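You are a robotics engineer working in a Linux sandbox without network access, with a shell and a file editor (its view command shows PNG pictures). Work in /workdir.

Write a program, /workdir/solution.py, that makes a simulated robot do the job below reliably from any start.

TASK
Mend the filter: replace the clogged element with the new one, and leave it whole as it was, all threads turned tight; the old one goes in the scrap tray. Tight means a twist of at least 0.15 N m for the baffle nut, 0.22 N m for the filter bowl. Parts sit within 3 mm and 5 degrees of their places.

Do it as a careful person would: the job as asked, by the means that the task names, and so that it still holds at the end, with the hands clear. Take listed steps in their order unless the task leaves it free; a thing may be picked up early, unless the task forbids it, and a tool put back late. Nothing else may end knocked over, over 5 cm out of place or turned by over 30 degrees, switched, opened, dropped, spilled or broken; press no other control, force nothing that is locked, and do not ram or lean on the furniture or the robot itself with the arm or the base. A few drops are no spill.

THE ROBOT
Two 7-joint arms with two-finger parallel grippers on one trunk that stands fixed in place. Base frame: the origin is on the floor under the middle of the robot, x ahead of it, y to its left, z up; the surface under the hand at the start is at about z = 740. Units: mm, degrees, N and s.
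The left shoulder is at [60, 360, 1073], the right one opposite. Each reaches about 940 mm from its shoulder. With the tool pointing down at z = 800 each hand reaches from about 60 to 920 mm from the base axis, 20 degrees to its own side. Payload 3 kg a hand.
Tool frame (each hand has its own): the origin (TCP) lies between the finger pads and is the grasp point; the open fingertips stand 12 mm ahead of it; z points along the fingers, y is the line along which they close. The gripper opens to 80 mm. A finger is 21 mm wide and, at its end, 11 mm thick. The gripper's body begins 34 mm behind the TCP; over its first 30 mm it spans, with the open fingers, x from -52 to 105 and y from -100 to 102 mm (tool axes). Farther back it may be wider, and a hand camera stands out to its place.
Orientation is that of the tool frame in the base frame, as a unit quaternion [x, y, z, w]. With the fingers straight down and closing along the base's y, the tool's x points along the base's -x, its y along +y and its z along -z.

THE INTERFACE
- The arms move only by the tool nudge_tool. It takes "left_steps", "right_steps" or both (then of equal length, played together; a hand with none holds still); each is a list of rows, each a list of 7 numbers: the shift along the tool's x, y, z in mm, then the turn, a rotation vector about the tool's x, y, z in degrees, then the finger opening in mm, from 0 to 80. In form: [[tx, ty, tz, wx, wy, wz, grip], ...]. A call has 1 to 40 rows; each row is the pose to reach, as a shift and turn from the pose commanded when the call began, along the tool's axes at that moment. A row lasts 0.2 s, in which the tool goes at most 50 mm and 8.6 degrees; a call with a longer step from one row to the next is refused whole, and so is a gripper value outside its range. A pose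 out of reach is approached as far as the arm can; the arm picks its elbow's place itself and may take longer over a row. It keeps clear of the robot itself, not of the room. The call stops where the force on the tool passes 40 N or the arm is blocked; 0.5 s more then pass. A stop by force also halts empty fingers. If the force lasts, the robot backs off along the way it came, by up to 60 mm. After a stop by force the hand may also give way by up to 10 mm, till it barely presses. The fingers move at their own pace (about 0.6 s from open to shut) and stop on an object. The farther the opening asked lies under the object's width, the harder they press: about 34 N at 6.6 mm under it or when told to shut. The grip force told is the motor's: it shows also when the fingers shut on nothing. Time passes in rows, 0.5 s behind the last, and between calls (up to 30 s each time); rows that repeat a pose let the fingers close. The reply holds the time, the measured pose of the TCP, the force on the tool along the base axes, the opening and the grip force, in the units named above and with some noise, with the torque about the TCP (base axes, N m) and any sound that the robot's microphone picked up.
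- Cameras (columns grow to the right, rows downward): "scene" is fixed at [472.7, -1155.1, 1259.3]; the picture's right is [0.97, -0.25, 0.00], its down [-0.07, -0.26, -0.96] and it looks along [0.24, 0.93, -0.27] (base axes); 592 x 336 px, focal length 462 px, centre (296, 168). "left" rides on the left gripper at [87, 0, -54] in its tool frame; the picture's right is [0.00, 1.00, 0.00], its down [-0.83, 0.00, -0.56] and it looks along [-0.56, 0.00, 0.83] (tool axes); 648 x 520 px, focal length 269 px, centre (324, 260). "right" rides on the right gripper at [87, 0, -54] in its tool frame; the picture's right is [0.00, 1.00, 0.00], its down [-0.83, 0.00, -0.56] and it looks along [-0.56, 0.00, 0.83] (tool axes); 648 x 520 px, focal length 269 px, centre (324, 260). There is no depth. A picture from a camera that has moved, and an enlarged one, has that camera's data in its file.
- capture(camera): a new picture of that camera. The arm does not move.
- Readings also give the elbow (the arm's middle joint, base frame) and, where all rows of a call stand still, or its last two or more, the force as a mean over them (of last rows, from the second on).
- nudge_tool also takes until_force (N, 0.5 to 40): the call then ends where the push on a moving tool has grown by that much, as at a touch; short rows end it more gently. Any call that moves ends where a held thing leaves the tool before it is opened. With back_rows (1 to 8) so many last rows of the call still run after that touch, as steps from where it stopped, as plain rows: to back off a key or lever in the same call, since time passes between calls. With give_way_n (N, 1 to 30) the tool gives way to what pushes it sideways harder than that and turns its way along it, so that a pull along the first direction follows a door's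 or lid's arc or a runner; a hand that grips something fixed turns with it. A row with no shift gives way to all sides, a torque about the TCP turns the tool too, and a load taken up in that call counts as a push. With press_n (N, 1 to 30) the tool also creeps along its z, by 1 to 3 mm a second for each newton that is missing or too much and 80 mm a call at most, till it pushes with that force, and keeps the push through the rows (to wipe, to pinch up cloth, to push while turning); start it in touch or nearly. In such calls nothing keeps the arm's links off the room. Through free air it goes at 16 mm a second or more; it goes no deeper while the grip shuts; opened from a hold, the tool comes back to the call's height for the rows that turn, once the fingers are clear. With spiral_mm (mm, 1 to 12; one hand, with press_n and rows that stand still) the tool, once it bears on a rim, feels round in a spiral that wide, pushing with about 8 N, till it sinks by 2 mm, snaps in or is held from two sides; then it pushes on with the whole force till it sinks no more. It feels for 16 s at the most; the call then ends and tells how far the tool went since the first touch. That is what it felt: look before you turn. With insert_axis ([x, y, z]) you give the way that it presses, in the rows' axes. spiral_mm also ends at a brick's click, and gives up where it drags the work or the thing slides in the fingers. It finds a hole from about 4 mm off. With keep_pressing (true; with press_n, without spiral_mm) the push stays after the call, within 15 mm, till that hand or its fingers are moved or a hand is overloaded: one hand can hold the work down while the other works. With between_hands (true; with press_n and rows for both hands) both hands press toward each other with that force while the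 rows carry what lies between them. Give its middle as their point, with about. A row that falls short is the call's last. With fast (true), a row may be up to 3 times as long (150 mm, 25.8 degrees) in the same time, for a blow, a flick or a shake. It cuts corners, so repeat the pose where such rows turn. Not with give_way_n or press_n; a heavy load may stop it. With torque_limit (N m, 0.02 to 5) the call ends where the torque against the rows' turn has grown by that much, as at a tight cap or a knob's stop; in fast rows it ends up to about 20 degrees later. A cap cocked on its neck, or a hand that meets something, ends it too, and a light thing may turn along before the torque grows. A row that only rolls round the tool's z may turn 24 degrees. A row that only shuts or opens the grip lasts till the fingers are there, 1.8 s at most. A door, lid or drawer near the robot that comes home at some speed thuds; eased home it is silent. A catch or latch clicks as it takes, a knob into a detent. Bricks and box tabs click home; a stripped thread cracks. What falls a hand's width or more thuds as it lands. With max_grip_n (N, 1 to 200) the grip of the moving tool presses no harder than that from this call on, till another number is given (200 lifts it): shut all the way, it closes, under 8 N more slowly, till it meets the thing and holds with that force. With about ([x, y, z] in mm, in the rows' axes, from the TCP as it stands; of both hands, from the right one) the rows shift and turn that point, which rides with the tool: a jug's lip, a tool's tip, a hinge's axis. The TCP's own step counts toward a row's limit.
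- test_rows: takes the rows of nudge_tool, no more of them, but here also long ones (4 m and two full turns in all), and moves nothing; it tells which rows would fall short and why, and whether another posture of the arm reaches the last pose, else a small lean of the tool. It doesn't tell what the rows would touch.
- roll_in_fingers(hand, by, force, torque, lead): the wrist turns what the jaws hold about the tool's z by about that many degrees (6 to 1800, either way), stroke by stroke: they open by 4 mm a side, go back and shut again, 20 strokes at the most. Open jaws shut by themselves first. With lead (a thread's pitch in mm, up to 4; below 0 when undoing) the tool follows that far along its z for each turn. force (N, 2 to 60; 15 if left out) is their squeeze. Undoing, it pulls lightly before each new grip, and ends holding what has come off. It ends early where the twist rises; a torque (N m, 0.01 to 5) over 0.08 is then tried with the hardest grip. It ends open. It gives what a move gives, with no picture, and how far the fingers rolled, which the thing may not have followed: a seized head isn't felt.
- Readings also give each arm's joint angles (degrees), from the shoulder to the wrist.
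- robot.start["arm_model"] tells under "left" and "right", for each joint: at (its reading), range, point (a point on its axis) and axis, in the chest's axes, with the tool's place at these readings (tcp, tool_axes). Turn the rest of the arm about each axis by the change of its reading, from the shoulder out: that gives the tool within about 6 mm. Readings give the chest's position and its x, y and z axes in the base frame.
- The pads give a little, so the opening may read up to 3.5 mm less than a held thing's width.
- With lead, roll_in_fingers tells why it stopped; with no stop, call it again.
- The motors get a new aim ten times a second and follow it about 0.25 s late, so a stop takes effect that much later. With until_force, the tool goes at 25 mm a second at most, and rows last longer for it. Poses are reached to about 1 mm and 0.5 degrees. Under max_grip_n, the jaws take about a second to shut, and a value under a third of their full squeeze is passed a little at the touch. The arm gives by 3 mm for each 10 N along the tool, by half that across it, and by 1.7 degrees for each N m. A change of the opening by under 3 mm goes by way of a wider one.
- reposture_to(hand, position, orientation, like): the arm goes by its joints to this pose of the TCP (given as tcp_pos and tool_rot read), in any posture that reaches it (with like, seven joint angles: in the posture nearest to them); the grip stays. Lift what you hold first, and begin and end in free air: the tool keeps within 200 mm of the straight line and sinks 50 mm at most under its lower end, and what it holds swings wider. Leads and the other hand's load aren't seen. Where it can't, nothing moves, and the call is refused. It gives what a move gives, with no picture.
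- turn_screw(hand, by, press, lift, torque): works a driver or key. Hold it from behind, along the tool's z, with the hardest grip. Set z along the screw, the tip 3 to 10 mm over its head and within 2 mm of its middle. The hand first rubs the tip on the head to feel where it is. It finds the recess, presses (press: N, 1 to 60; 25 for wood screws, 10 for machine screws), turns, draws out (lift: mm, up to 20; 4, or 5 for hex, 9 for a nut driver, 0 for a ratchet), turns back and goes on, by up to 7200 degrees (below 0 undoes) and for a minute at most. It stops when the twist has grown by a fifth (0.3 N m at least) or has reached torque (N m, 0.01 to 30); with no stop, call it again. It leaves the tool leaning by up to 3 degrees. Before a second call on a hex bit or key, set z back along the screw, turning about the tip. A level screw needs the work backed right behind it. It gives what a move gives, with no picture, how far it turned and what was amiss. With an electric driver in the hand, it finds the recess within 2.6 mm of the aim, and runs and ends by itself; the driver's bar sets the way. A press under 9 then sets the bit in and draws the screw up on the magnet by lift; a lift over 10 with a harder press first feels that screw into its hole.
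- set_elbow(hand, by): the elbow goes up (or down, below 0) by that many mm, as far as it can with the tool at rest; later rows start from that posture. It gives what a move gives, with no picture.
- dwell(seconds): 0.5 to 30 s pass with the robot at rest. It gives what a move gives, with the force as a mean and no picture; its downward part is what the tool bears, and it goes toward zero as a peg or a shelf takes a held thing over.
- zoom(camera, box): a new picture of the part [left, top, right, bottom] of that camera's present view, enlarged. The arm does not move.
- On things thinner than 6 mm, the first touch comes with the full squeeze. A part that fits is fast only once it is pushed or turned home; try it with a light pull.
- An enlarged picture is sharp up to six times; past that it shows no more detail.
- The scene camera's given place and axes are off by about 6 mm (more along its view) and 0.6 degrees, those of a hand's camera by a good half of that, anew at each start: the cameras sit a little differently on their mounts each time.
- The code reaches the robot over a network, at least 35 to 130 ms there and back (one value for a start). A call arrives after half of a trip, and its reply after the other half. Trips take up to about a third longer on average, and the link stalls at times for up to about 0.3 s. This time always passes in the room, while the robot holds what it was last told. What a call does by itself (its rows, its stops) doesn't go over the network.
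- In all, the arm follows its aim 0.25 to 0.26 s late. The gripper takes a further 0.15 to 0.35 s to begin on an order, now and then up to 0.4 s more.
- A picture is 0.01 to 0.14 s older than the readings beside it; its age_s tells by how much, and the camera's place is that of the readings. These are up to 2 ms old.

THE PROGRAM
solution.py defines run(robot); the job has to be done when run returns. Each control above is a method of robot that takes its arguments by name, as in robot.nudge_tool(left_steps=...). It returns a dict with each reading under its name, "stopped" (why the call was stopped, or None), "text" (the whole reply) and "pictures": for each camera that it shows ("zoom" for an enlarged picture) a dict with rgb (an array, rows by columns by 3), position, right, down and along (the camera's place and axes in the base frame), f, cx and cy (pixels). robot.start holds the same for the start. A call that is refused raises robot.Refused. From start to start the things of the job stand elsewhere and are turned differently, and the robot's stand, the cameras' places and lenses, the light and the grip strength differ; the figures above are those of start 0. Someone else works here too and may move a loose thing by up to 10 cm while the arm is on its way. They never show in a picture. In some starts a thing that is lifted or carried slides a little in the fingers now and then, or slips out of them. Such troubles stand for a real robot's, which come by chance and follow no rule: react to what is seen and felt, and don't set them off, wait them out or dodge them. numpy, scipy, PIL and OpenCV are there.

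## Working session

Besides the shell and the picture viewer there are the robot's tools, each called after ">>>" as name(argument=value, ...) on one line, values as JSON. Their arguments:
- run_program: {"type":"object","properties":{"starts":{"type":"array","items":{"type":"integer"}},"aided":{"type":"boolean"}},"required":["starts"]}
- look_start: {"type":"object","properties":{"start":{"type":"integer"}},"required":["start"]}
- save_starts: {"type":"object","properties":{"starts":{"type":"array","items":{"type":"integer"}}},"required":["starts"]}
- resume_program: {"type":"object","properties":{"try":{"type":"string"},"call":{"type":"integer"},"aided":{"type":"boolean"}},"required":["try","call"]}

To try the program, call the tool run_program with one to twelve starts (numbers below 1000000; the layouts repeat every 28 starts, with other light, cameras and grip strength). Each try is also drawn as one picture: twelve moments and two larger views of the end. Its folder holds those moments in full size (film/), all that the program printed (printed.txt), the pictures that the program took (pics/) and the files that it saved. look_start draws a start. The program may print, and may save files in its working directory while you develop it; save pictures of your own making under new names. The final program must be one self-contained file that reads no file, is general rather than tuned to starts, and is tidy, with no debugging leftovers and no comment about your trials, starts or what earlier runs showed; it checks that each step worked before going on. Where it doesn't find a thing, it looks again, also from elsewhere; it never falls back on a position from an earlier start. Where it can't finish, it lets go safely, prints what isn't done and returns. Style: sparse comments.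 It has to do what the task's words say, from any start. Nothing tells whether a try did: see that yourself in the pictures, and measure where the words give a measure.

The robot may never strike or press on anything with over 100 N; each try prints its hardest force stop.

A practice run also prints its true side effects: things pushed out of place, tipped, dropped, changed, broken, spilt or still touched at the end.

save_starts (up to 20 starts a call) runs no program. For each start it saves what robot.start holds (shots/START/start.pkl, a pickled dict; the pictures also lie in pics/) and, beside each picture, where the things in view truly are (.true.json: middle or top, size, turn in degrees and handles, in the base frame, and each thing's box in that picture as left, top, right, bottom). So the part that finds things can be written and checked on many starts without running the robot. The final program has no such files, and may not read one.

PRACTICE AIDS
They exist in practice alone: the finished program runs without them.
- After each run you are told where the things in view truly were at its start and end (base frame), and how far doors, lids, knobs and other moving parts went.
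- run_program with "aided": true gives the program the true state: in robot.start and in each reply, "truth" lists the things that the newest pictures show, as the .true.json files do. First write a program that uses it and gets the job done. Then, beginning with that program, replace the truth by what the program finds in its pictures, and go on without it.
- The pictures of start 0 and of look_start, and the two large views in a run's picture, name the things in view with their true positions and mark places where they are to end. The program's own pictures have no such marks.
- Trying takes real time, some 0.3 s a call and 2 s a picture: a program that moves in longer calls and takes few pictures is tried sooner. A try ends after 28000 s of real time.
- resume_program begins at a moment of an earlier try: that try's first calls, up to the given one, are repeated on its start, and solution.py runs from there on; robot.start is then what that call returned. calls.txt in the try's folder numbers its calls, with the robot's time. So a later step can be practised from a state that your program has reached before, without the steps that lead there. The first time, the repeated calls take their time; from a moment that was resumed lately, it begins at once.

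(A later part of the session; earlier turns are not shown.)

```bash
cd /workdir; ls; wc -l src/*; cat build.sh; cat src/a_base.py
```

```text
build.sh
dev.py
dv.py
e1.py
e10.py
e2.py
e3.py
e4.py
e5.py
e6.py
e7.py
e8.py
e9.py
lib0.py
lib1.py
mont.py
pics
runs
shots
solution.py
src
src_v1
start0
tab.py
tr.sh
vis.py
  125 src/a_base.py
  273 src/b_vision.py
  148 src/c_map.py
  215 src/d_arm.py
  426 src/e_job.py
 1187 total
#!/bin/bash
cd /workdir
cat src/a_base.py src/b_vision.py src/c_map.py src/d_arm.py src/e_job.py > vis.py
if [ "$1" = final ]; then cp vis.py solution.py; else cat vis.py dev.py > solution.py; fi
python3 -m pyflakes vis.py 2>/dev/null; python3 -c "import solution" && wc -l vis.py
"""Replace the element of the air filter: take it apart, scrap the old element, build it up again."""
from dataclasses import dataclass, replace

import cv2
import numpy as np
from scipy import ndimage
from scipy.spatial.transform import Rotation as Rot

TABLE = 740.0
UP = np.array([0.0, 0.0, 1.0])
DOWN = Rot.from_quat([0, 1, 0, 0])
BENCH = (480, 1000, -700, 460)  # x and y range that is searched and mapped
HEAD = TABLE + 56
TRAY_FLOOR, TRAY_RIM = TABLE + 4, TABLE + 31
FILTER_BODY = ((52, HEAD), (22, HEAD + 10), (3, HEAD + 60))  # radius and top of head, thread and stud
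PICTURE = np.array([648, 520])
ABOVE_FINGERS = 332  # picture rows that the open fingers never reach
GAPE = 22  # how much wider than a part the fingers open
STANDOFF = 60
SIDES = (-45, 45, 125, -125)  # turns of the hand from which to look
TRIES = 8


class Failed(Exception):
    """The job cannot go on."""


class Retry(Exception):
    """A step went amiss and may be tried again."""


@dataclass(frozen=True)
class Part:
    """A round part; heights count along its axis from its foot."""
    name: str
    spot: tuple       # (colour, radius, height) of the patch that is searched for
    look: tuple       # (colour, radius, from, to) of each piece that the cameras see
    body: tuple       # (radius, from, to) of each piece that takes up room
    hold: float       # height of the TCP in the grip
    width: float      # opening in that grip
    seat: float       # height of its foot above the table when fitted
    lean_ok: float    # tilt from which it safely drops back on its foot
    squeeze: float
    sure: float = 0.7  # outline score from which a close look is believed
    bore: float = 0.0
    either_way: bool = False
    pitch: float = 0.0
    turns: float = 0.0
    tight: float = 0.0

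    @property
    def radius(self):
        return max(r for r, _, _ in self.body)

    @property
    def length(self):
        return self.body[-1][2]

    def drop(self, rise):
        """How far its lowest point lies under its middle, given the upward share of its axis."""
        flat = np.sqrt(np.maximum(1 - rise ** 2, 0))
        return np.max([r * flat - (z - self.length / 2) * rise for r, *ends in self.body for z in ends], axis=0)


GUARD = Part('bowl guard', ('blue', 28, 38), (('blue', 27.6, 0, 75.5),), ((28.5, 0, 76),),
             hold=72, width=57, seat=56, lean_ok=18, squeeze=22, sure=0.6, either_way=True)
BOWL = Part('filter bowl', ('brass', 7, 87), (('dark', 24, 0, 10), ('glass', 24, 10, 80), ('brass', 5.2, 85.5, 90.5), ('dark', 4, 91, 101)),
            ((24, 0, 80), (7, 80, 102)), hold=71, width=47, seat=56, lean_ok=10, squeeze=25,
            pitch=2.0, turns=3.0, tight=0.22)
NUT = Part('baffle nut', ('dark', 13, 6), (('dark', 16.5, 0, 3.5), ('dark', 10.5, 3.5, 19)),
           ((16.5, 0, 3.5), (10.5, 3.5, 19)), hold=18, width=21, seat=102, lean_ok=30, squeeze=22,
           pitch=1.0, turns=6.0, tight=0.15)
OLD = Part('clogged element', ('brown', 13, 20), (('brown', 13.5, 0, 36),), ((13.5, 0, 36),),
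           hold=27, width=26, seat=66, lean_ok=18, squeeze=16, either_way=True)
NEW = replace(OLD, name='new element', spot=('pale', 13, 26), look=(('white', 13.5, 0, 36),),
              bore=8.5, sure=0.6)


@dataclass
class Pose:
    """Middle and foot-to-top axis of a part, with how well the pictures bear it out."""
    mid: np.ndarray
    axis: np.ndarray
    score: float = 0.0
    turn: float = 0.0  # about its axis, since the start

    @property
    def tilt(self):
        return float(np.degrees(np.arccos(np.clip(self.axis[2], -1, 1))))

    def at(self, part, height):
        return self.mid + self.axis * (height - part.length / 2)

    def lowest(self, part):
        return self.mid[2] - part.drop(self.axis[2])


def standing(part, foot, turn=0.0):
    return Pose(np.asarray(foot, float) + UP * part.length / 2, UP, turn=turn)


def unit(v):
    v = np.asarray(v, float)
    return v / np.maximum(np.linalg.norm(v, axis=-1, keepdims=True), 1e-9)


def norm(v):
    return float(np.linalg.norm(v))


def wrap(angle, period=360.0):
    return (angle + period / 2) % period - period / 2


def heading(angle):
    return np.array([np.cos(np.radians(angle)), np.sin(np.radians(angle))])


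def bearing(v):
    return float(np.degrees(np.arctan2(v[1], v[0])))


def ramp(x, lo, hi):
    return np.clip((x - lo) / (hi - lo), 0, 1)
```

```bash
cd /workdir; cat src/b_vision.py
```

```text
# ---------------------------------------------------------------- pictures

class Camera:
    """What is learnt about one camera: its colour cast and how it sits on its mount."""

    def __init__(self):
        self.cast = None
        self.shift = np.zeros(3)
        self.turn = np.zeros(3)


class View:
    """One picture, with soft masks for the colours of the job, judged against the table's colour."""

    def __init__(self, pic, camera, rows=None, level=None):
        self.camera = camera
        self.f, self.centre = float(pic['f']), np.array([pic['cx'], pic['cy']], float)
        self.given_eye = np.array(pic['position'], float)
        self.given_axes = np.array([pic['right'], pic['down'], pic['along']], float)
        self.aim()
        self.masks = {}
        logs = np.log(cv2.GaussianBlur(pic['rgb'].astype(np.float32), (0, 0), 0.8) + 2)
        tint, light = logs[:rows, :, [0, 2]] - logs[:rows, :, [1]], logs.mean(-1)
        self.size = np.array(tint.shape[1::-1])
        if camera.cast is None:
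            camera.cast = self.table_tint(tint)
        self.u, self.v = np.moveaxis(tint - camera.cast, -1, 0).copy()
        bare = np.hypot(self.u, self.v) < 0.04
        if level is None:
            self.all_light = light - np.median(light[:rows][bare] if bare.mean() > 0.04 else light)
        else:
            self.all_light = light - np.median(light) + level
        self.light = self.all_light[:rows]

    def table_tint(self, tint):
        x, y = np.mgrid[560:900:5, -400:250:5]
        uv, _ = self.project(np.dstack([x, y, np.full(x.shape, TABLE)]).reshape(-1, 3))
        uv = uv[np.all((uv > 0) & (uv < self.size - 1), axis=1)].astype(int)
        seen = tint[uv[:, 1], uv[:, 0]]
        cast = np.median(seen, axis=0)
        return np.median(seen[np.linalg.norm(seen - cast, axis=1) < 0.08], axis=0).astype(np.float32)

    def aim(self):
        self.eye = self.given_eye + self.camera.shift @ self.given_axes
        self.axes = Rot.from_rotvec(self.camera.turn).as_matrix().T @ self.given_axes

    def project(self, points):
        q = (points - self.eye) @ self.axes.T
        depth = np.maximum(q[..., 2], 1.0)
        return self.centre - 0.5 + self.f * q[..., :2] / depth[..., None], depth

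    def mask(self, colour):
        if colour not in self.masks:
            u, v, light = self.u, self.v, self.light
            grey = np.hypot(u - 0.11, v + 0.15)
            self.masks[colour] = {
                'table': lambda: ramp(np.hypot(u, v), 0.085, 0.055) * ramp(light, -1.0, -0.8),
                'blue': lambda: ramp(v - u, 0.25, 0.5) * ramp(v, 0.1, 0.2),
                'red': lambda: ramp(u + v, 0.3, 0.6) * ramp(u, 0.5, 0.7),
                'green': lambda: ramp(-u, 0.1, 0.25) * ramp(-v, 0.25, 0.45),
                'white': lambda: ramp(u - v, 0.07, 0.19) * ramp(grey, 0.2, 0.14) * ramp(light, -1.15, -0.85),
                'pale': lambda: self.mask('white') * ramp(light, -0.6, -0.1),
                'brown': lambda: ramp(u - v, 0.35, 0.65) * ramp(u + v, 0.5, 0.25) * ramp(light, 0.0, -0.25)
                * ramp(u, 0.15, 0.25),
                'brass': lambda: ramp(-v, 0.35, 0.6) * ramp(u, 0.0, 0.12) * ramp(u + v, 0.0, -0.2),
                'dark': lambda: ramp(light, -0.45, -0.85) * ramp(grey, 0.45, 0.3),
            }[colour]().astype(np.float32)
        return self.masks[colour]

    def sample(self, image, uv, outside=0.0):
        flat = np.clip(uv, -9, 9999).astype(np.float32).reshape(-1, 2)
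        pad = np.zeros((-len(flat) % 1024, 2), np.float32)
        out = cv2.remap(image, np.vstack([flat, pad]).reshape(-1, 1024, 2), None, cv2.INTER_LINEAR,
                        borderMode=cv2.BORDER_CONSTANT, borderValue=outside)
        return out.ravel()[:len(flat)].reshape(uv.shape[:-1])

    def colour_at(self, colour, points, outside=0.0):
        return self.sample(self.mask(colour), self.project(points)[0], outside)


ARC = np.linspace(-1, 1, 19)
SIDE = np.linspace(0, 1, 14)[1:-1]
RING = np.array([[*heading(a), 0] for a in range(0, 360, 18)])
ALONG = np.concatenate([0 * ARC, SIDE, 0 * ARC + 1, SIDE[::-1]])


def crosses(eye, points, radius, z0, z1, reach):
    """Whether the sight lines through points, in a part's own axes, meet a cylinder within so many of their lengths."""
    ray = points - eye
    ends = np.sort([(z - eye[..., 2]) / np.where(ray[..., 2] == 0, 1e-6, ray[..., 2]) for z in (z0, z1)], axis=0)
    t = np.clip(-eye[..., 0] * ray[..., 0] / (ray[..., 0] ** 2 + ray[..., 1] ** 2 + 1e-6), ends[0], np.minimum(ends[1], reach))
    return (ends[0] < reach) & (np.hypot(eye[..., 0] + t * ray[..., 0], t * ray[..., 1]) < radius)


def outline_score(view, part, mids, axes, gap):
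    """For many poses at once: the share of the part's outline that has its colour within and not without."""
    foot = mids - axes * part.length / 2
    sight = view.eye - foot
    height = np.sum(sight * axes, axis=1, keepdims=True)
    across = sight - height * axes
    away = np.linalg.norm(across, axis=1, keepdims=True)
    frame = np.stack([unit(across), np.cross(axes, unit(across)), axes], axis=1)
    eye = np.dstack([away, 0 * away, height])
    gap = max(gap, 0.9 * norm(sight[0]) / view.f)
    score = total = 0.0
    for piece in part.look:
        colour, radius, z0, z1 = piece
        if colour == 'glass':
            continue
        half = np.arccos(np.clip(radius / np.maximum(away, 1e-6), 0, 1))
        near, far = half * ARC, np.pi - (np.pi - half) * ARC
        angle = np.hstack([np.where(height < z0, far, near), half + 0 * SIDE,
                           np.where(height > z1, far, near)[:, ::-1], -half + 0 * SIDE])
        ring = np.stack([np.cos(angle), np.sin(angle), 0 * angle], axis=-1)
        edge = ring * radius + np.outer(z0 + ALONG * (z1 - z0), UP)
        out = (ring + np.outer(2 * ALONG - 1, UP)) * min(gap, 0.6 * radius, 0.5 * (z1 - z0))
        inner, outer = (view.project(foot[:, None] + (edge + side * out) @ frame)[0] for side in (-1, 1))
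        weight = np.linalg.norm(np.roll(inner + outer, 1, axis=1) - np.roll(inner + outer, -1, axis=1), axis=-1)
        for other in part.look:
            if other is not piece:
                points, reach = (edge + 0.5 * out, 9) if other[0] == colour else (edge - out, 1)
                weight *= ~crosses(eye, points, *other[1:], reach)
        inside = view.sample(view.mask(colour), inner, 0.5)
        outside = view.sample(view.mask(colour), outer, 0.5)
        score = score + np.sum(weight * (inside - outside - 0.2 * (1 - inside)), axis=1)
        total = total + weight.sum(axis=1)
    if part.bore:
        face = foot + axes * part.length * (height > part.length / 2)
        facing = abs(np.sum(unit(view.eye - face) * axes, axis=1))
        for radius, inward in ((part.bore, 1), (part.radius, -1)):
            (lit, depth), (dim, _) = (view.project(face[:, None] + (RING * (radius + side * min(gap, 2.5))) @ frame)
                                      for side in (inward, -inward))
            step = np.tanh((view.sample(view.light, lit) - view.sample(view.light, dim)) / 0.3)
            weight = 30 * facing * radius * view.f / depth[:, 0]
            score = score + weight * np.mean(step * view.sample(view.mask(part.look[0][0]), lit), axis=1)
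            total = total + weight
    return score / np.maximum(total, 1e-6)


def seeing(views, point):
    return [v for v in views if np.all(abs(v.project(point)[0] - v.size / 2) < v.size / 2)]


def agreement(views, part, mids, axes, gap, count):
    """Mean outline score of the best few views, since the others may be blocked."""
    scores = [outline_score(v, part, mids, axes, gap) for v in views] + [np.zeros(len(mids))] * (count - len(views))
    return np.sort(scores, axis=0)[-count:].mean(axis=0)


def fit(views, part, guess, shifts, tilts=(), rounds=16):
    """Refine a pose by a shrinking random search along the given shift (mm) and tilt (radian) vectors."""
    shifts, tilts = np.reshape(shifts, (-1, 3)), np.reshape(tilts, (-1, 3))
    k, n = len(shifts), len(shifts) + len(tilts)
    rng = np.random.default_rng(0)
    mean, cov = np.zeros(n), np.eye(n)
    count, views = min(3, len(views)), seeing(views, guess.mid)

    def poses(x):
        return guess.mid + x[:, :k] @ shifts, unit(guess.axis + x[:, k:] @ tilts)

    gap = min(4.0, 0.8 * np.linalg.norm(shifts, axis=1).max())
    for gap in np.maximum(gap * 0.85 ** np.arange(rounds), 0.3):
        x = rng.multivariate_normal(mean, cov, 50 * n)
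        x[0] = mean
        mids, axes = poses(x)
        best = x[np.argsort(-agreement(views, part, mids, axes, gap, max(count, len(views) - 2)))[:6 * n]]
        cov = 0.25 * cov + 0.75 * (best - mean).T @ (best - mean) / len(best)
        mean = best.mean(axis=0)
    pose = Pose(*(a[0] for a in poses(mean[None])))
    if part.either_way and pose.axis[2] < 0:
        pose.axis = -pose.axis
    pose.score = float(agreement(views, part, pose.mid[None], pose.axis[None], 1.5, count)[0])
    return pose


def fit_free(views, part, guess, spread=4.0, tilt=0.15):
    a = unit(np.cross(guess.axis, [0.6, 0.7, 0.39]))
    return fit(views, part, guess, spread * np.eye(3), tilt * np.array([a, np.cross(guess.axis, a)]), 20)


AXES = unit([a for a in np.ndindex(3, 3, 3) if a != (1, 1, 1)] - np.ones(3))


def search(views, part, low, high):
    """Likely poses of a part between two corners, the best first."""
    colour, radius, height = part.spot
    step = min(6.0, 0.7 * radius)
    grid = np.stack(np.meshgrid(*map(np.arange, low, high, [step] * 3), indexing='ij'), axis=-1).astype(np.float32)
    pro, con = np.zeros((2,) + grid.shape[:3], np.float32)
    for view in views:
        uv = view.project(grid)[0]
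        pro += view.sample(view.mask(colour), uv)
        con += view.sample(2 * view.mask('table') + 0.25 * (1 - view.mask(colour)), uv)
    votes = (pro / (pro + con + 0.5)) ** 2 * (pro > 1.2)
    size = round(3.4 * radius / step)
    large = ndimage.maximum_filter(ndimage.minimum_filter(votes > 0.2, (size, size, 1)), (size + 4, size + 4, 3))
    peak = ndimage.gaussian_filter(votes * ~large, 0.5 * radius / step)
    tops = np.argwhere((peak == ndimage.maximum_filter(peak, (5, 5, 7))) & (peak > 0.03))
    rng, guesses, upright = np.random.default_rng(0), [], np.tile(UP, (100, 1))
    for top in grid[tuple(tops[np.argsort(-peak[tuple(tops.T)])[:64]].T)]:
        for axes, on_floor in ((upright, True), (upright, False), (np.repeat(AXES, 8, axis=0), False)):
            mids = top + axes * (part.length / 2 - height) + rng.normal(0, 0.35 * radius, axes.shape)
            if on_floor:
                mids[:, 2] = low[2] + part.length / 2
            scores = agreement(seeing(views, top), part, mids, axes, 4.0, min(3, len(views)))
            guesses.append(Pose(mids[scores.argmax()], axes[scores.argmax()], scores.max()))
    guesses = [fit(views, part, g, 3 * np.eye(3), rounds=5) for g in best_first(guesses)[:16] if g.score > 0.05]
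    return best_first(fit_free(views, part, g, tilt=0.2) for g in best_first(guesses)[:5])


def best_first(poses):
    return sorted(poses, key=lambda pose: -pose.score)


def settle(views, part, pose):
    """Correct a fit by what is known of how things come to rest."""
    across, on_table = 2 * np.eye(3)[:2], abs(pose.lowest(part) - TABLE) < 5
    if abs(pose.axis[2]) > 0.988:
        axis, shifts, tilts = UP * np.sign(pose.axis[2]), across if on_table else 2 * np.eye(3), ()
    elif on_table and abs(pose.tilt - 90) < 10 and part is not NUT:
        axis = unit(pose.axis * [1, 1, 0])
        shifts, tilts = across, 0.05 * np.cross(UP, axis)
    else:
        return pose
    height = TABLE + part.drop(axis[2]) if on_table else pose.mid[2]
    return fit(views, part, Pose(np.array([*pose.mid[:2], height]), axis), shifts, tilts)


def scrutinise(views, part, guess):
    """Fit a pose to close views. It is scored by the best two of them, each allowed its own small error."""
    pose = fit_free(views, part, guess, 3.0, 0.08)
    scores = sorted(fit([view], part, pose, view.axes[:2], rounds=6).score for view in views)
    return replace(settle(views, part, pose), score=float(np.mean(scores[-2:])))


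def window_turn(views, pose):
    """The bearing of the guard's six windows, which repeats every 60 degrees."""
    angles = np.arange(0, 360, 2.0)
    normals = np.column_stack([heading(angles).T, 0 * angles])
    ring, total = pose.at(GUARD, 33) + 27.8 * normals, 0j
    for view in views:
        facing = np.maximum(np.sum(normals[:, :2] * unit((view.eye - ring)[:, :2]), axis=1) - 0.4, 0)
        blue = view.colour_at('blue', ring)
        total += np.sum(facing * (np.average(blue, weights=facing + 1e-9) - blue) * np.exp(6j * np.radians(angles)))
    return float(np.degrees(np.angle(total)) / 6)


def calibrate(views, guard):
    """Solve for the guard's place and the hand cameras' mounts from where each picture puts the guard."""
    cameras = list({id(v.camera): v.camera for v in views}.values())
    n = 3 + 6 * len(cameras)
    prior = np.diag([0.01, 0.01, 2.0] + ([1 / 3.0] * 3 + [1 / 0.006] * 3) * len(cameras))
    rows, sums = [prior], [prior @ np.r_[guard.mid, np.zeros(n - 3)]]
    for view in views:
        seen = fit([view], GUARD, guard, 5 * np.eye(3), rounds=22)
        if seen.score < 0.45:
            continue
        q = view.axes @ (seen.mid - view.eye)
        sight = unit(seen.mid - view.eye)
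        weight = (np.eye(3) - np.outer(sight, sight)) / 0.6 + np.outer(sight, sight) / (0.6 + (norm(q) / 170) ** 2)
        row = np.zeros((3, n))
        k = 3 + 6 * cameras.index(view.camera)
        row[:, :3] = np.eye(3)
        row[:, k:k + 3] = -view.given_axes.T
        row[:, k + 3:k + 6] = -view.given_axes.T @ np.cross(np.eye(3), q).T
        rows.append(weight @ row)
        sums.append(weight @ (view.given_eye + q @ view.given_axes))
    x = np.linalg.lstsq(np.vstack(rows), np.concatenate(sums), rcond=None)[0]
    for k, camera in enumerate(cameras):
        camera.shift, camera.turn = x[3 + 6 * k:6 + 6 * k], x[6 + 6 * k:9 + 6 * k]
    return x[:3], len(rows) - 1
```

```bash
cd /workdir; cat src/c_map.py; cat src/d_arm.py
```

```text
# ---------------------------------------------------------------- the bench

CELL = 2.0
CELLS = np.dstack(np.mgrid[BENCH[0]:BENCH[1]:CELL, BENCH[2]:BENCH[3]:CELL]).astype(np.float32)
MARGINS = ((0, 20.0), (3, 2.0), (7, 0.7), (13, 0.25))  # gap in mm, and the cost of being nearer


def level(z):
    return np.dstack([CELLS, np.full(CELLS.shape[:2], z, np.float32)])


def distance_to(point):
    return np.linalg.norm(CELLS - point[:2], axis=-1)


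def cell_of(points):
    index = np.rint((points[..., :2] - CELLS[0, 0]) / CELL).astype(int)
    return np.clip(index[..., 0], 0, CELLS.shape[0] - 1), np.clip(index[..., 1], 0, CELLS.shape[1] - 1)


def swell(heights, gap):
    return cv2.dilate(heights, cv2.getStructuringElement(cv2.MORPH_ELLIPSE, (2 * round(gap / CELL) + 1,) * 2)) + gap


def rims(part, pose, grow=0.0):
    """For each piece of a part, points round both its ends."""
    a = unit(np.cross(pose.axis, [0.6, 0.7, 0.39]))
    ring = RING[:, :2] @ [a, np.cross(pose.axis, a)]
    return [np.vstack([pose.at(part, z) + (r + grow) * ring for z in (z0 - grow, z1 + grow)])
            for r, z0, z1 in part.body]


def cover(shape, corners):
    hull = cv2.convexHull(np.rint(np.clip(corners, -9999, 9999)).astype(np.int32))
    return cv2.fillConvexPoly(np.zeros(shape, np.float32), hull, 1.0)


def carve(views, poses):
    """The heights that the pictures leave possible, apart from the known parts."""
    known = []
    for view in views:
        known.append(np.zeros_like(view.light))
        for part, pose in poses.items():
            for uv, depth in map(view.project, rims(part, pose, 3.0)):
                known[-1] += cover(view.light.shape, uv) * (depth.min() > 1)
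    grid = level(TABLE)[::2, ::2]
    heights, solid = grid[..., 2].copy(), np.ones(grid.shape[:2], bool)
    for z in np.r_[3:60:4, 60:215:10]:
        points = grid[solid] + z * UP
        free, seen = np.zeros((2, len(points)))
        for view, mask in zip(views, known):
            uv = view.project(points)[0]
            behind = view.mask('table') + view.mask('green') * (z > 15) + view.mask('red') * (z > 31)
            free += view.sample(behind, uv) > 0.6
            seen += view.sample(1 - mask, uv) > 0.5
        solid[solid] = (free < 1 + (seen > 5)) & (seen > 0)
        if not solid.any():
            break
        heights[solid] = TABLE + z + 2
    return cv2.resize(ndimage.median_filter(heights, 3), CELLS.shape[1::-1], interpolation=cv2.INTER_NEAREST)


def find_tray(views):
    """The corners of the red tray, if all of it is seen."""
    rim = level(TABLE + 22)
    red = sum(v.colour_at('red', rim) for v in views)
    labels, count = ndimage.label((red > 0.6) & (red > 1.5 * sum(v.colour_at('table', rim) for v in views)))
    if count:
        box = cv2.minAreaRect(CELLS[labels == np.bincount(labels.ravel())[1:].argmax() + 1])
        if 90 < min(box[1]) < 135 and 120 < max(box[1]) < 165:
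            return cv2.boxPoints(box)
    return None


def cells_under(points):
    return cover(CELLS.shape[:2], (points[:, 1::-1] - CELLS[0, 0, ::-1]) / CELL) > 0


class Bench:
    """Where the parts are, and how high everything else stands."""

    def __init__(self):
        self.poses = {}
        self.filter = self.tray = None
        self.fixed = level(TABLE + 190)[..., 2].copy()

    def seated(self, part):
        return standing(part, [*self.filter, TABLE + part.seat])

    def on_filter(self, part, pose=None):
        pose = pose or self.poses[part]
        return pose.tilt < 12 and norm(pose.mid[:2] - self.filter) < 7 and pose.at(part, 0)[2] > HEAD - 6

    def in_tray(self, part):
        pose = self.poses[part]
        inset = cv2.pointPolygonTest(self.tray, pose.mid[:2].tolist(), True)
        return inset > 12 and pose.lowest(part) < TRAY_FLOOR + 10

    def landing(self, part, pose):
        """Where to look first for a part that slipped from this pose."""
        if norm(pose.mid[:2] - self.filter) < 30:
            return replace(self.seated(part), turn=pose.turn)
        return standing(part, [*pose.at(part, 0)[:2], TABLE], pose.turn)

    def survey(self, views):
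        heights = carve(views, self.poses)
        off = (CELLS[..., 0] < self.filter[0] - 185) | (CELLS[..., 1] > self.filter[1] + 280)
        heights[off] = TABLE
        out = distance_to(self.filter)
        heights[out < 82] = np.where(swell(heights, 2) > TABLE + 2, np.clip(heights, TABLE + 10, None), TABLE)[out < 82]
        heights[(out < 82) & (heights > TABLE + 34)] = TABLE + 34
        for radius, top in FILTER_BODY:
            heights[out < radius] = top
        self.fixed = heights

    def heights(self, *but):
        heights = self.fixed.copy()
        if self.tray is not None:
            heights[cells_under(self.tray)] = TRAY_RIM
            heights[cells_under(0.72 * self.tray + 0.28 * self.tray.mean(axis=0))] = TRAY_FLOOR
        for part, pose in self.poses.items():
            for points in rims(part, pose) if part not in but else ():
                under = cells_under(points)
                heights[under] = np.maximum(heights[under], points[:, 2].max())
        return heights

    def crowding(self, points, part, pose):
        """A cost for how near each set of points comes to things while a part is handled at this pose."""
        nested = [other for other in self.poses if self.on_filter(other) and self.on_filter(part, pose)]
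        heights, cells = self.heights(part, *nested), cell_of(points)
        return sum(cost * np.sqrt(np.sum(points[..., 2] < swell(heights, gap)[cells], axis=-1))
                   for gap, cost in MARGINS)

    def free_spot(self, part, shoulder):
        """A place on the table near the filter with room round it for the hand."""
        heights = self.heights(part)
        low = ndimage.distance_transform_edt(heights < TABLE + 3) * CELL
        tall = ndimage.distance_transform_edt(heights < TABLE + 45) * CELL
        cost = (0.15 * distance_to(self.filter) + np.maximum(115 - tall, 0)
                + 3 * np.maximum(part.radius + 35 - low, 0) + 3 * np.maximum(distance_to(shoulder) - 740, 0)
                + 3 * np.maximum(self.filter[0] - 140 - CELLS[..., 0], 0)
                + 3 * np.maximum(abs(CELLS[..., 1] - self.filter[1] + 10) - 220, 0))
        for other, pose in self.poses.items():
            if other is not part:
                cost += np.maximum(135 - distance_to(pose.mid), 0)
        return standing(part, [*CELLS[np.unravel_index(cost.argmin(), cost.shape)], TABLE])


# ---------------------------------------------------------------- the arms

def block(x, y, z, spacing=8):
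    edges = [np.linspace(a, b, 2 + int((b - a) / s)) for (a, b), s in zip((x, y, z), (spacing, spacing, 26))]
    return np.stack(np.meshgrid(*edges), axis=-1).reshape(-1, 3)


HAND = np.vstack([block((-31, 31), (-102, 102), (-40, -34), 10)[1::2], block((-41, 41), (-102, 102), (-92, -42), 14),
                  block((-53, -45), (-18, 18), (-85, -44)), block((48, 103), (-14, 14), (-70, -46)),
                  block((103, 112), (-14, 14), (-85, -56)), block((-55, 55), (-55, 55), (-230, -105), 28)])
FINGER = np.vstack([block((-10.5, 10.5), (1, 13), (-10, 12), 6), block((-10.5, 10.5), (8, 26), (-34, -22))])
PITCHES = np.arange(-130, 131, 5)


def hand_points(opening):
    finger = FINGER + [0, opening / 2, 0]
    return np.vstack([HAND, finger, finger * [1, -1, 1]])


def frames(axis, pitches, turns=range(0, 360, 15)):
    """Tool frames that close squarely across an axis, by turn about it and by pitch away from it."""
    side = unit(np.cross(UP, axis)) if abs(axis[2]) < 0.9999 else np.array([0.0, 1.0, 0.0])
    base = np.column_stack([np.cross(axis, side), side, -axis])
    about = Rot.from_rotvec(np.outer(turns, axis), degrees=True).as_matrix()
    return about[:, None] @ base @ Rot.from_rotvec(np.outer(pitches, [0, 1, 0]), degrees=True).as_matrix()


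def leant(lean):
    return Rot.from_rotvec([lean[1], -lean[0], 0], degrees=True)


def yaw_and_lean(rot):
    z = rot.apply(UP)
    lean = np.degrees(np.arctan2(norm(z[:2]), -z[2])) * unit(z[:2])
    return bearing((leant(lean).inv() * rot).apply([-1, 0, 0])), lean


@dataclass
class Aim:
    """A pose of the tool: pointing down, turned by yaw (not wrapped), then leant toward base x and y."""
    p: np.ndarray
    yaw: float
    lean: np.ndarray

    @property
    def rot(self):
        return leant(self.lean) * Rot.from_euler('z', self.yaw, degrees=True) * DOWN

    def moved(self, shift):
        return replace(self, p=self.p + shift)

    def back(self, distance):
        return self.moved(self.rot.apply([0, 0, -distance]))

    def at_least(self, z):
        return self.moved(UP * max(z - self.p[2], 0))

    def angle_to(self, other):
        return abs(other.yaw - self.yaw) + norm(other.lean - self.lean)

    def toward(self, other, t):
        return Aim(self.p + t * (other.p - self.p), self.yaw + t * (other.yaw - self.yaw),
                   self.lean + t * (other.lean - self.lean))

    def way_to(self, other, step, turn):
        n = int(np.ceil(max(norm(other.p - self.p) / step, self.angle_to(other) / turn, 1)))
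        return [self.toward(other, (i + 1) / n) for i in range(n)]


class Arm:
    def __init__(self, robot, side):
        self.robot, self.side = robot, side
        self.sign = 1 if side == 'left' else -1
        self.shoulder = np.array(robot.start['chest position']) + [60, 360 * self.sign, 0]
        self.camera = Camera()
        self.reply = robot.start
        self.aim = self.measured()
        self.opening = 80.0
        self.load = self.grasp = None  # the part held, and its pose in the tool's frame
        self.slipped = None
        self.heard = ''

    def reading(self, name):
        return self.reply[f'{self.side}_{name}']

    def measured(self):
        p = np.array(self.reading('tcp_pos'), float)
        yaw, lean = yaw_and_lean(Rot.from_quat(self.reading('tool_rot')))
        by_joint = bearing(p - self.shoulder) + self.sign * self.reading('joint angles')[6]
        return Aim(p, by_joint + wrap(yaw - by_joint), lean)

    def middle_yaw(self, p):
        """The yaw at which the last joint is in the middle of its range."""
        return bearing(p - self.shoulder) - 45 * self.sign

    def aim_of(self, p, frame):
        yaw, lean = yaw_and_lean(Rot.from_matrix(frame))
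        return Aim(p, self.middle_yaw(p) + wrap(yaw - self.middle_yaw(p)), lean)

    def strain(self, p, frame):
        """A cost for how near tool poses lie to the arm's limits; infinite beyond them."""
        z = frame[..., 2]
        span = p - 207 * z - self.shoulder
        out = unit(span - z * np.sum(span * z, axis=-1, keepdims=True))
        stretch = np.linalg.norm(span - 88 * out, axis=-1)
        twist = np.degrees(np.arctan2(-np.sum(out * frame[..., 1], axis=-1), -np.sum(out * frame[..., 0], axis=-1)))
        joint = abs(wrap(self.sign * twist + 45))
        outward = np.sum(z[..., :2] * unit(span[..., :2]), axis=-1)
        cost = 4 * ramp(stretch, 680, 708) + 3 * ramp(joint, 100, 155) + 6 * ramp(outward, 0.4, 0.8)
        return np.where((stretch > 708) | (joint > 155) | (z[..., 2] > -0.55), np.inf, cost)

    def rows(self, way):
        inverse = self.aim.rot.inv()
        return {f'{self.side}_steps': [[*inverse.apply(a.p - self.aim.p).tolist(),
                                        *(inverse * a.rot).as_rotvec(degrees=True).tolist(), float(self.opening)]
                                       for a in way]}

    def can_reach(self, goal):
        above = goal.at_least(min(self.aim.p[2], TABLE + 160))
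        try:
            return 'every row is in reach' in self.robot.test_rows(**self.rows(self.aim.way_to(above, 200, 45) + [goal]))
        except self.robot.Refused:
            return False

    def go(self, goal=None, opening=None, step=40.0, turn=8.0, hold=0, **options):
        """Move in a straight line. Tells whether a touch or a twist ended the move."""
        self.opening = self.opening if opening is None else min(opening, 80.0)
        goal, misses = goal or self.aim, 0
        while misses < 3:
            way = self.aim.way_to(goal, min(step, 25) if self.load else step, turn)
            way += way[-1:] * hold
            size = int(min(40, 170 / turn)) if self.aim.angle_to(goal) > 170 else 40
            self.reply = self.robot.nudge_tool(**self.rows(way[:size]), **options)
            self.heard += str(self.reply.get('heard') or '')
            self.aim, real = way[:size][-1], self.measured()
            astray = norm(real.p - self.aim.p) > 6 or real.angle_to(self.aim) > 4
            if self.reply['stopped'] or astray or 'press_n' in options:
                self.aim = real
            elif norm(self.reading('wrist_force')) < 2.5:
                self.aim = self.aim.toward(real, 0.4)
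            self.check_load()
            if self.reply['stopped'] or 'press_n' in options:
                if options.keys() & {'until_force', 'torque_limit', 'press_n'}:
                    return True
                break
            if len(way) <= size and not astray:
                return False
            misses += astray
        raise Retry(f'the {self.side} arm did not arrive ({self.reply["stopped"] or "out of reach"})')

    def check_load(self):
        if self.load and self.reading('grip_width') < self.load.width - 8:
            self.slipped, self.load = self.load, None
            raise Retry(f'the {self.slipped.name} slipped from the fingers')

    def shut(self, part, force):
        self.go(opening=0, hold=6, max_grip_n=force)
        width = self.reading('grip_width')
        if not -4 < width - part.width < (14 if part is NUT else 4):
            self.go(opening=part.width + GAPE, hold=3)
            raise Retry(f'the fingers shut to {width:.0f} mm, which is not the {part.name}')

    def take(self, part, pose):
        self.shut(part, part.squeeze)
        inverse = self.aim.rot.inv()
        self.load = part
        self.grasp = Pose(inverse.apply(pose.mid - self.aim.p) * [1, 0, 1], inverse.apply(pose.axis),
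                          turn=pose.turn - self.aim.yaw)

    def load_pose(self):
        rot = self.aim.rot
        return Pose(self.aim.p + rot.apply(self.grasp.mid), rot.apply(self.grasp.axis), turn=self.grasp.turn + self.aim.yaw)

    def load_is_down(self, height):
        """Whether the load reaches down to a height, if need be by having slid in the fingers."""
        pose = self.load_pose()
        if pose.lowest(self.load) > height:
            seen = fit([self.view(None)], self.load, pose, [6 * UP, self.aim.rot.apply([0, 1.5, 0])], rounds=12)
            slide = pose.mid[2] - seen.mid[2]
            if seen.score > 0.25 and 2 < slide < 22:
                self.grasp.mid -= self.aim.rot.inv().apply(slide * UP)
        return self.load_pose().lowest(self.load) <= height

    def press(self, force, **options):
        self.go(hold=3, press_n=force, insert_axis=self.aim.rot.inv().apply(-UP).tolist(), **options)

    def release(self):
        part, self.load = self.load, None
        self.go(opening=max(part.width, self.reading('grip_width')) + GAPE, hold=3)
        self.aim = self.measured()

    def roll(self, **options):
        """Turn what is between the jaws. Gives the angle, and the reason for stopping if there was one."""
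        self.reply = self.robot.roll_in_fingers(hand=self.side, **options)
        self.aim = self.measured()
        self.opening = 0.0 if self.reading('gripper_force') > 3 else min(self.reading('grip_width'), 80.0)
        return abs(self.reply['fingers rolled']), self.reply['stopped'] or ''

    def twist(self):
        """The torque about the vertical, as a mean of several readings."""
        return np.mean([self.robot.dwell(seconds=0.5)[f'{self.side}_wrist_torque'][2] for _ in range(6)])

    def view(self, rows=ABOVE_FINGERS):
        return View(self.robot.capture(camera=self.side)['pictures'][self.side], self.camera, rows)

    def close_up(self, wide, point, radius):
        """An enlarged picture round a point, lit like the wide one."""
        uv, depth = wide.project(point)
        half = np.clip(radius * wide.f / depth, 45, 165) * np.array([1.25, 1.0])
        uv = np.clip(uv, half, PICTURE - half)
        left, top, right, bottom = box = np.r_[uv - half, uv + half].astype(int).tolist()
        pic = self.robot.zoom(camera=self.side, box=box)['pictures']['zoom']
        return View(pic, self.camera, level=np.median(wide.all_light[top:bottom, left:right]))
```

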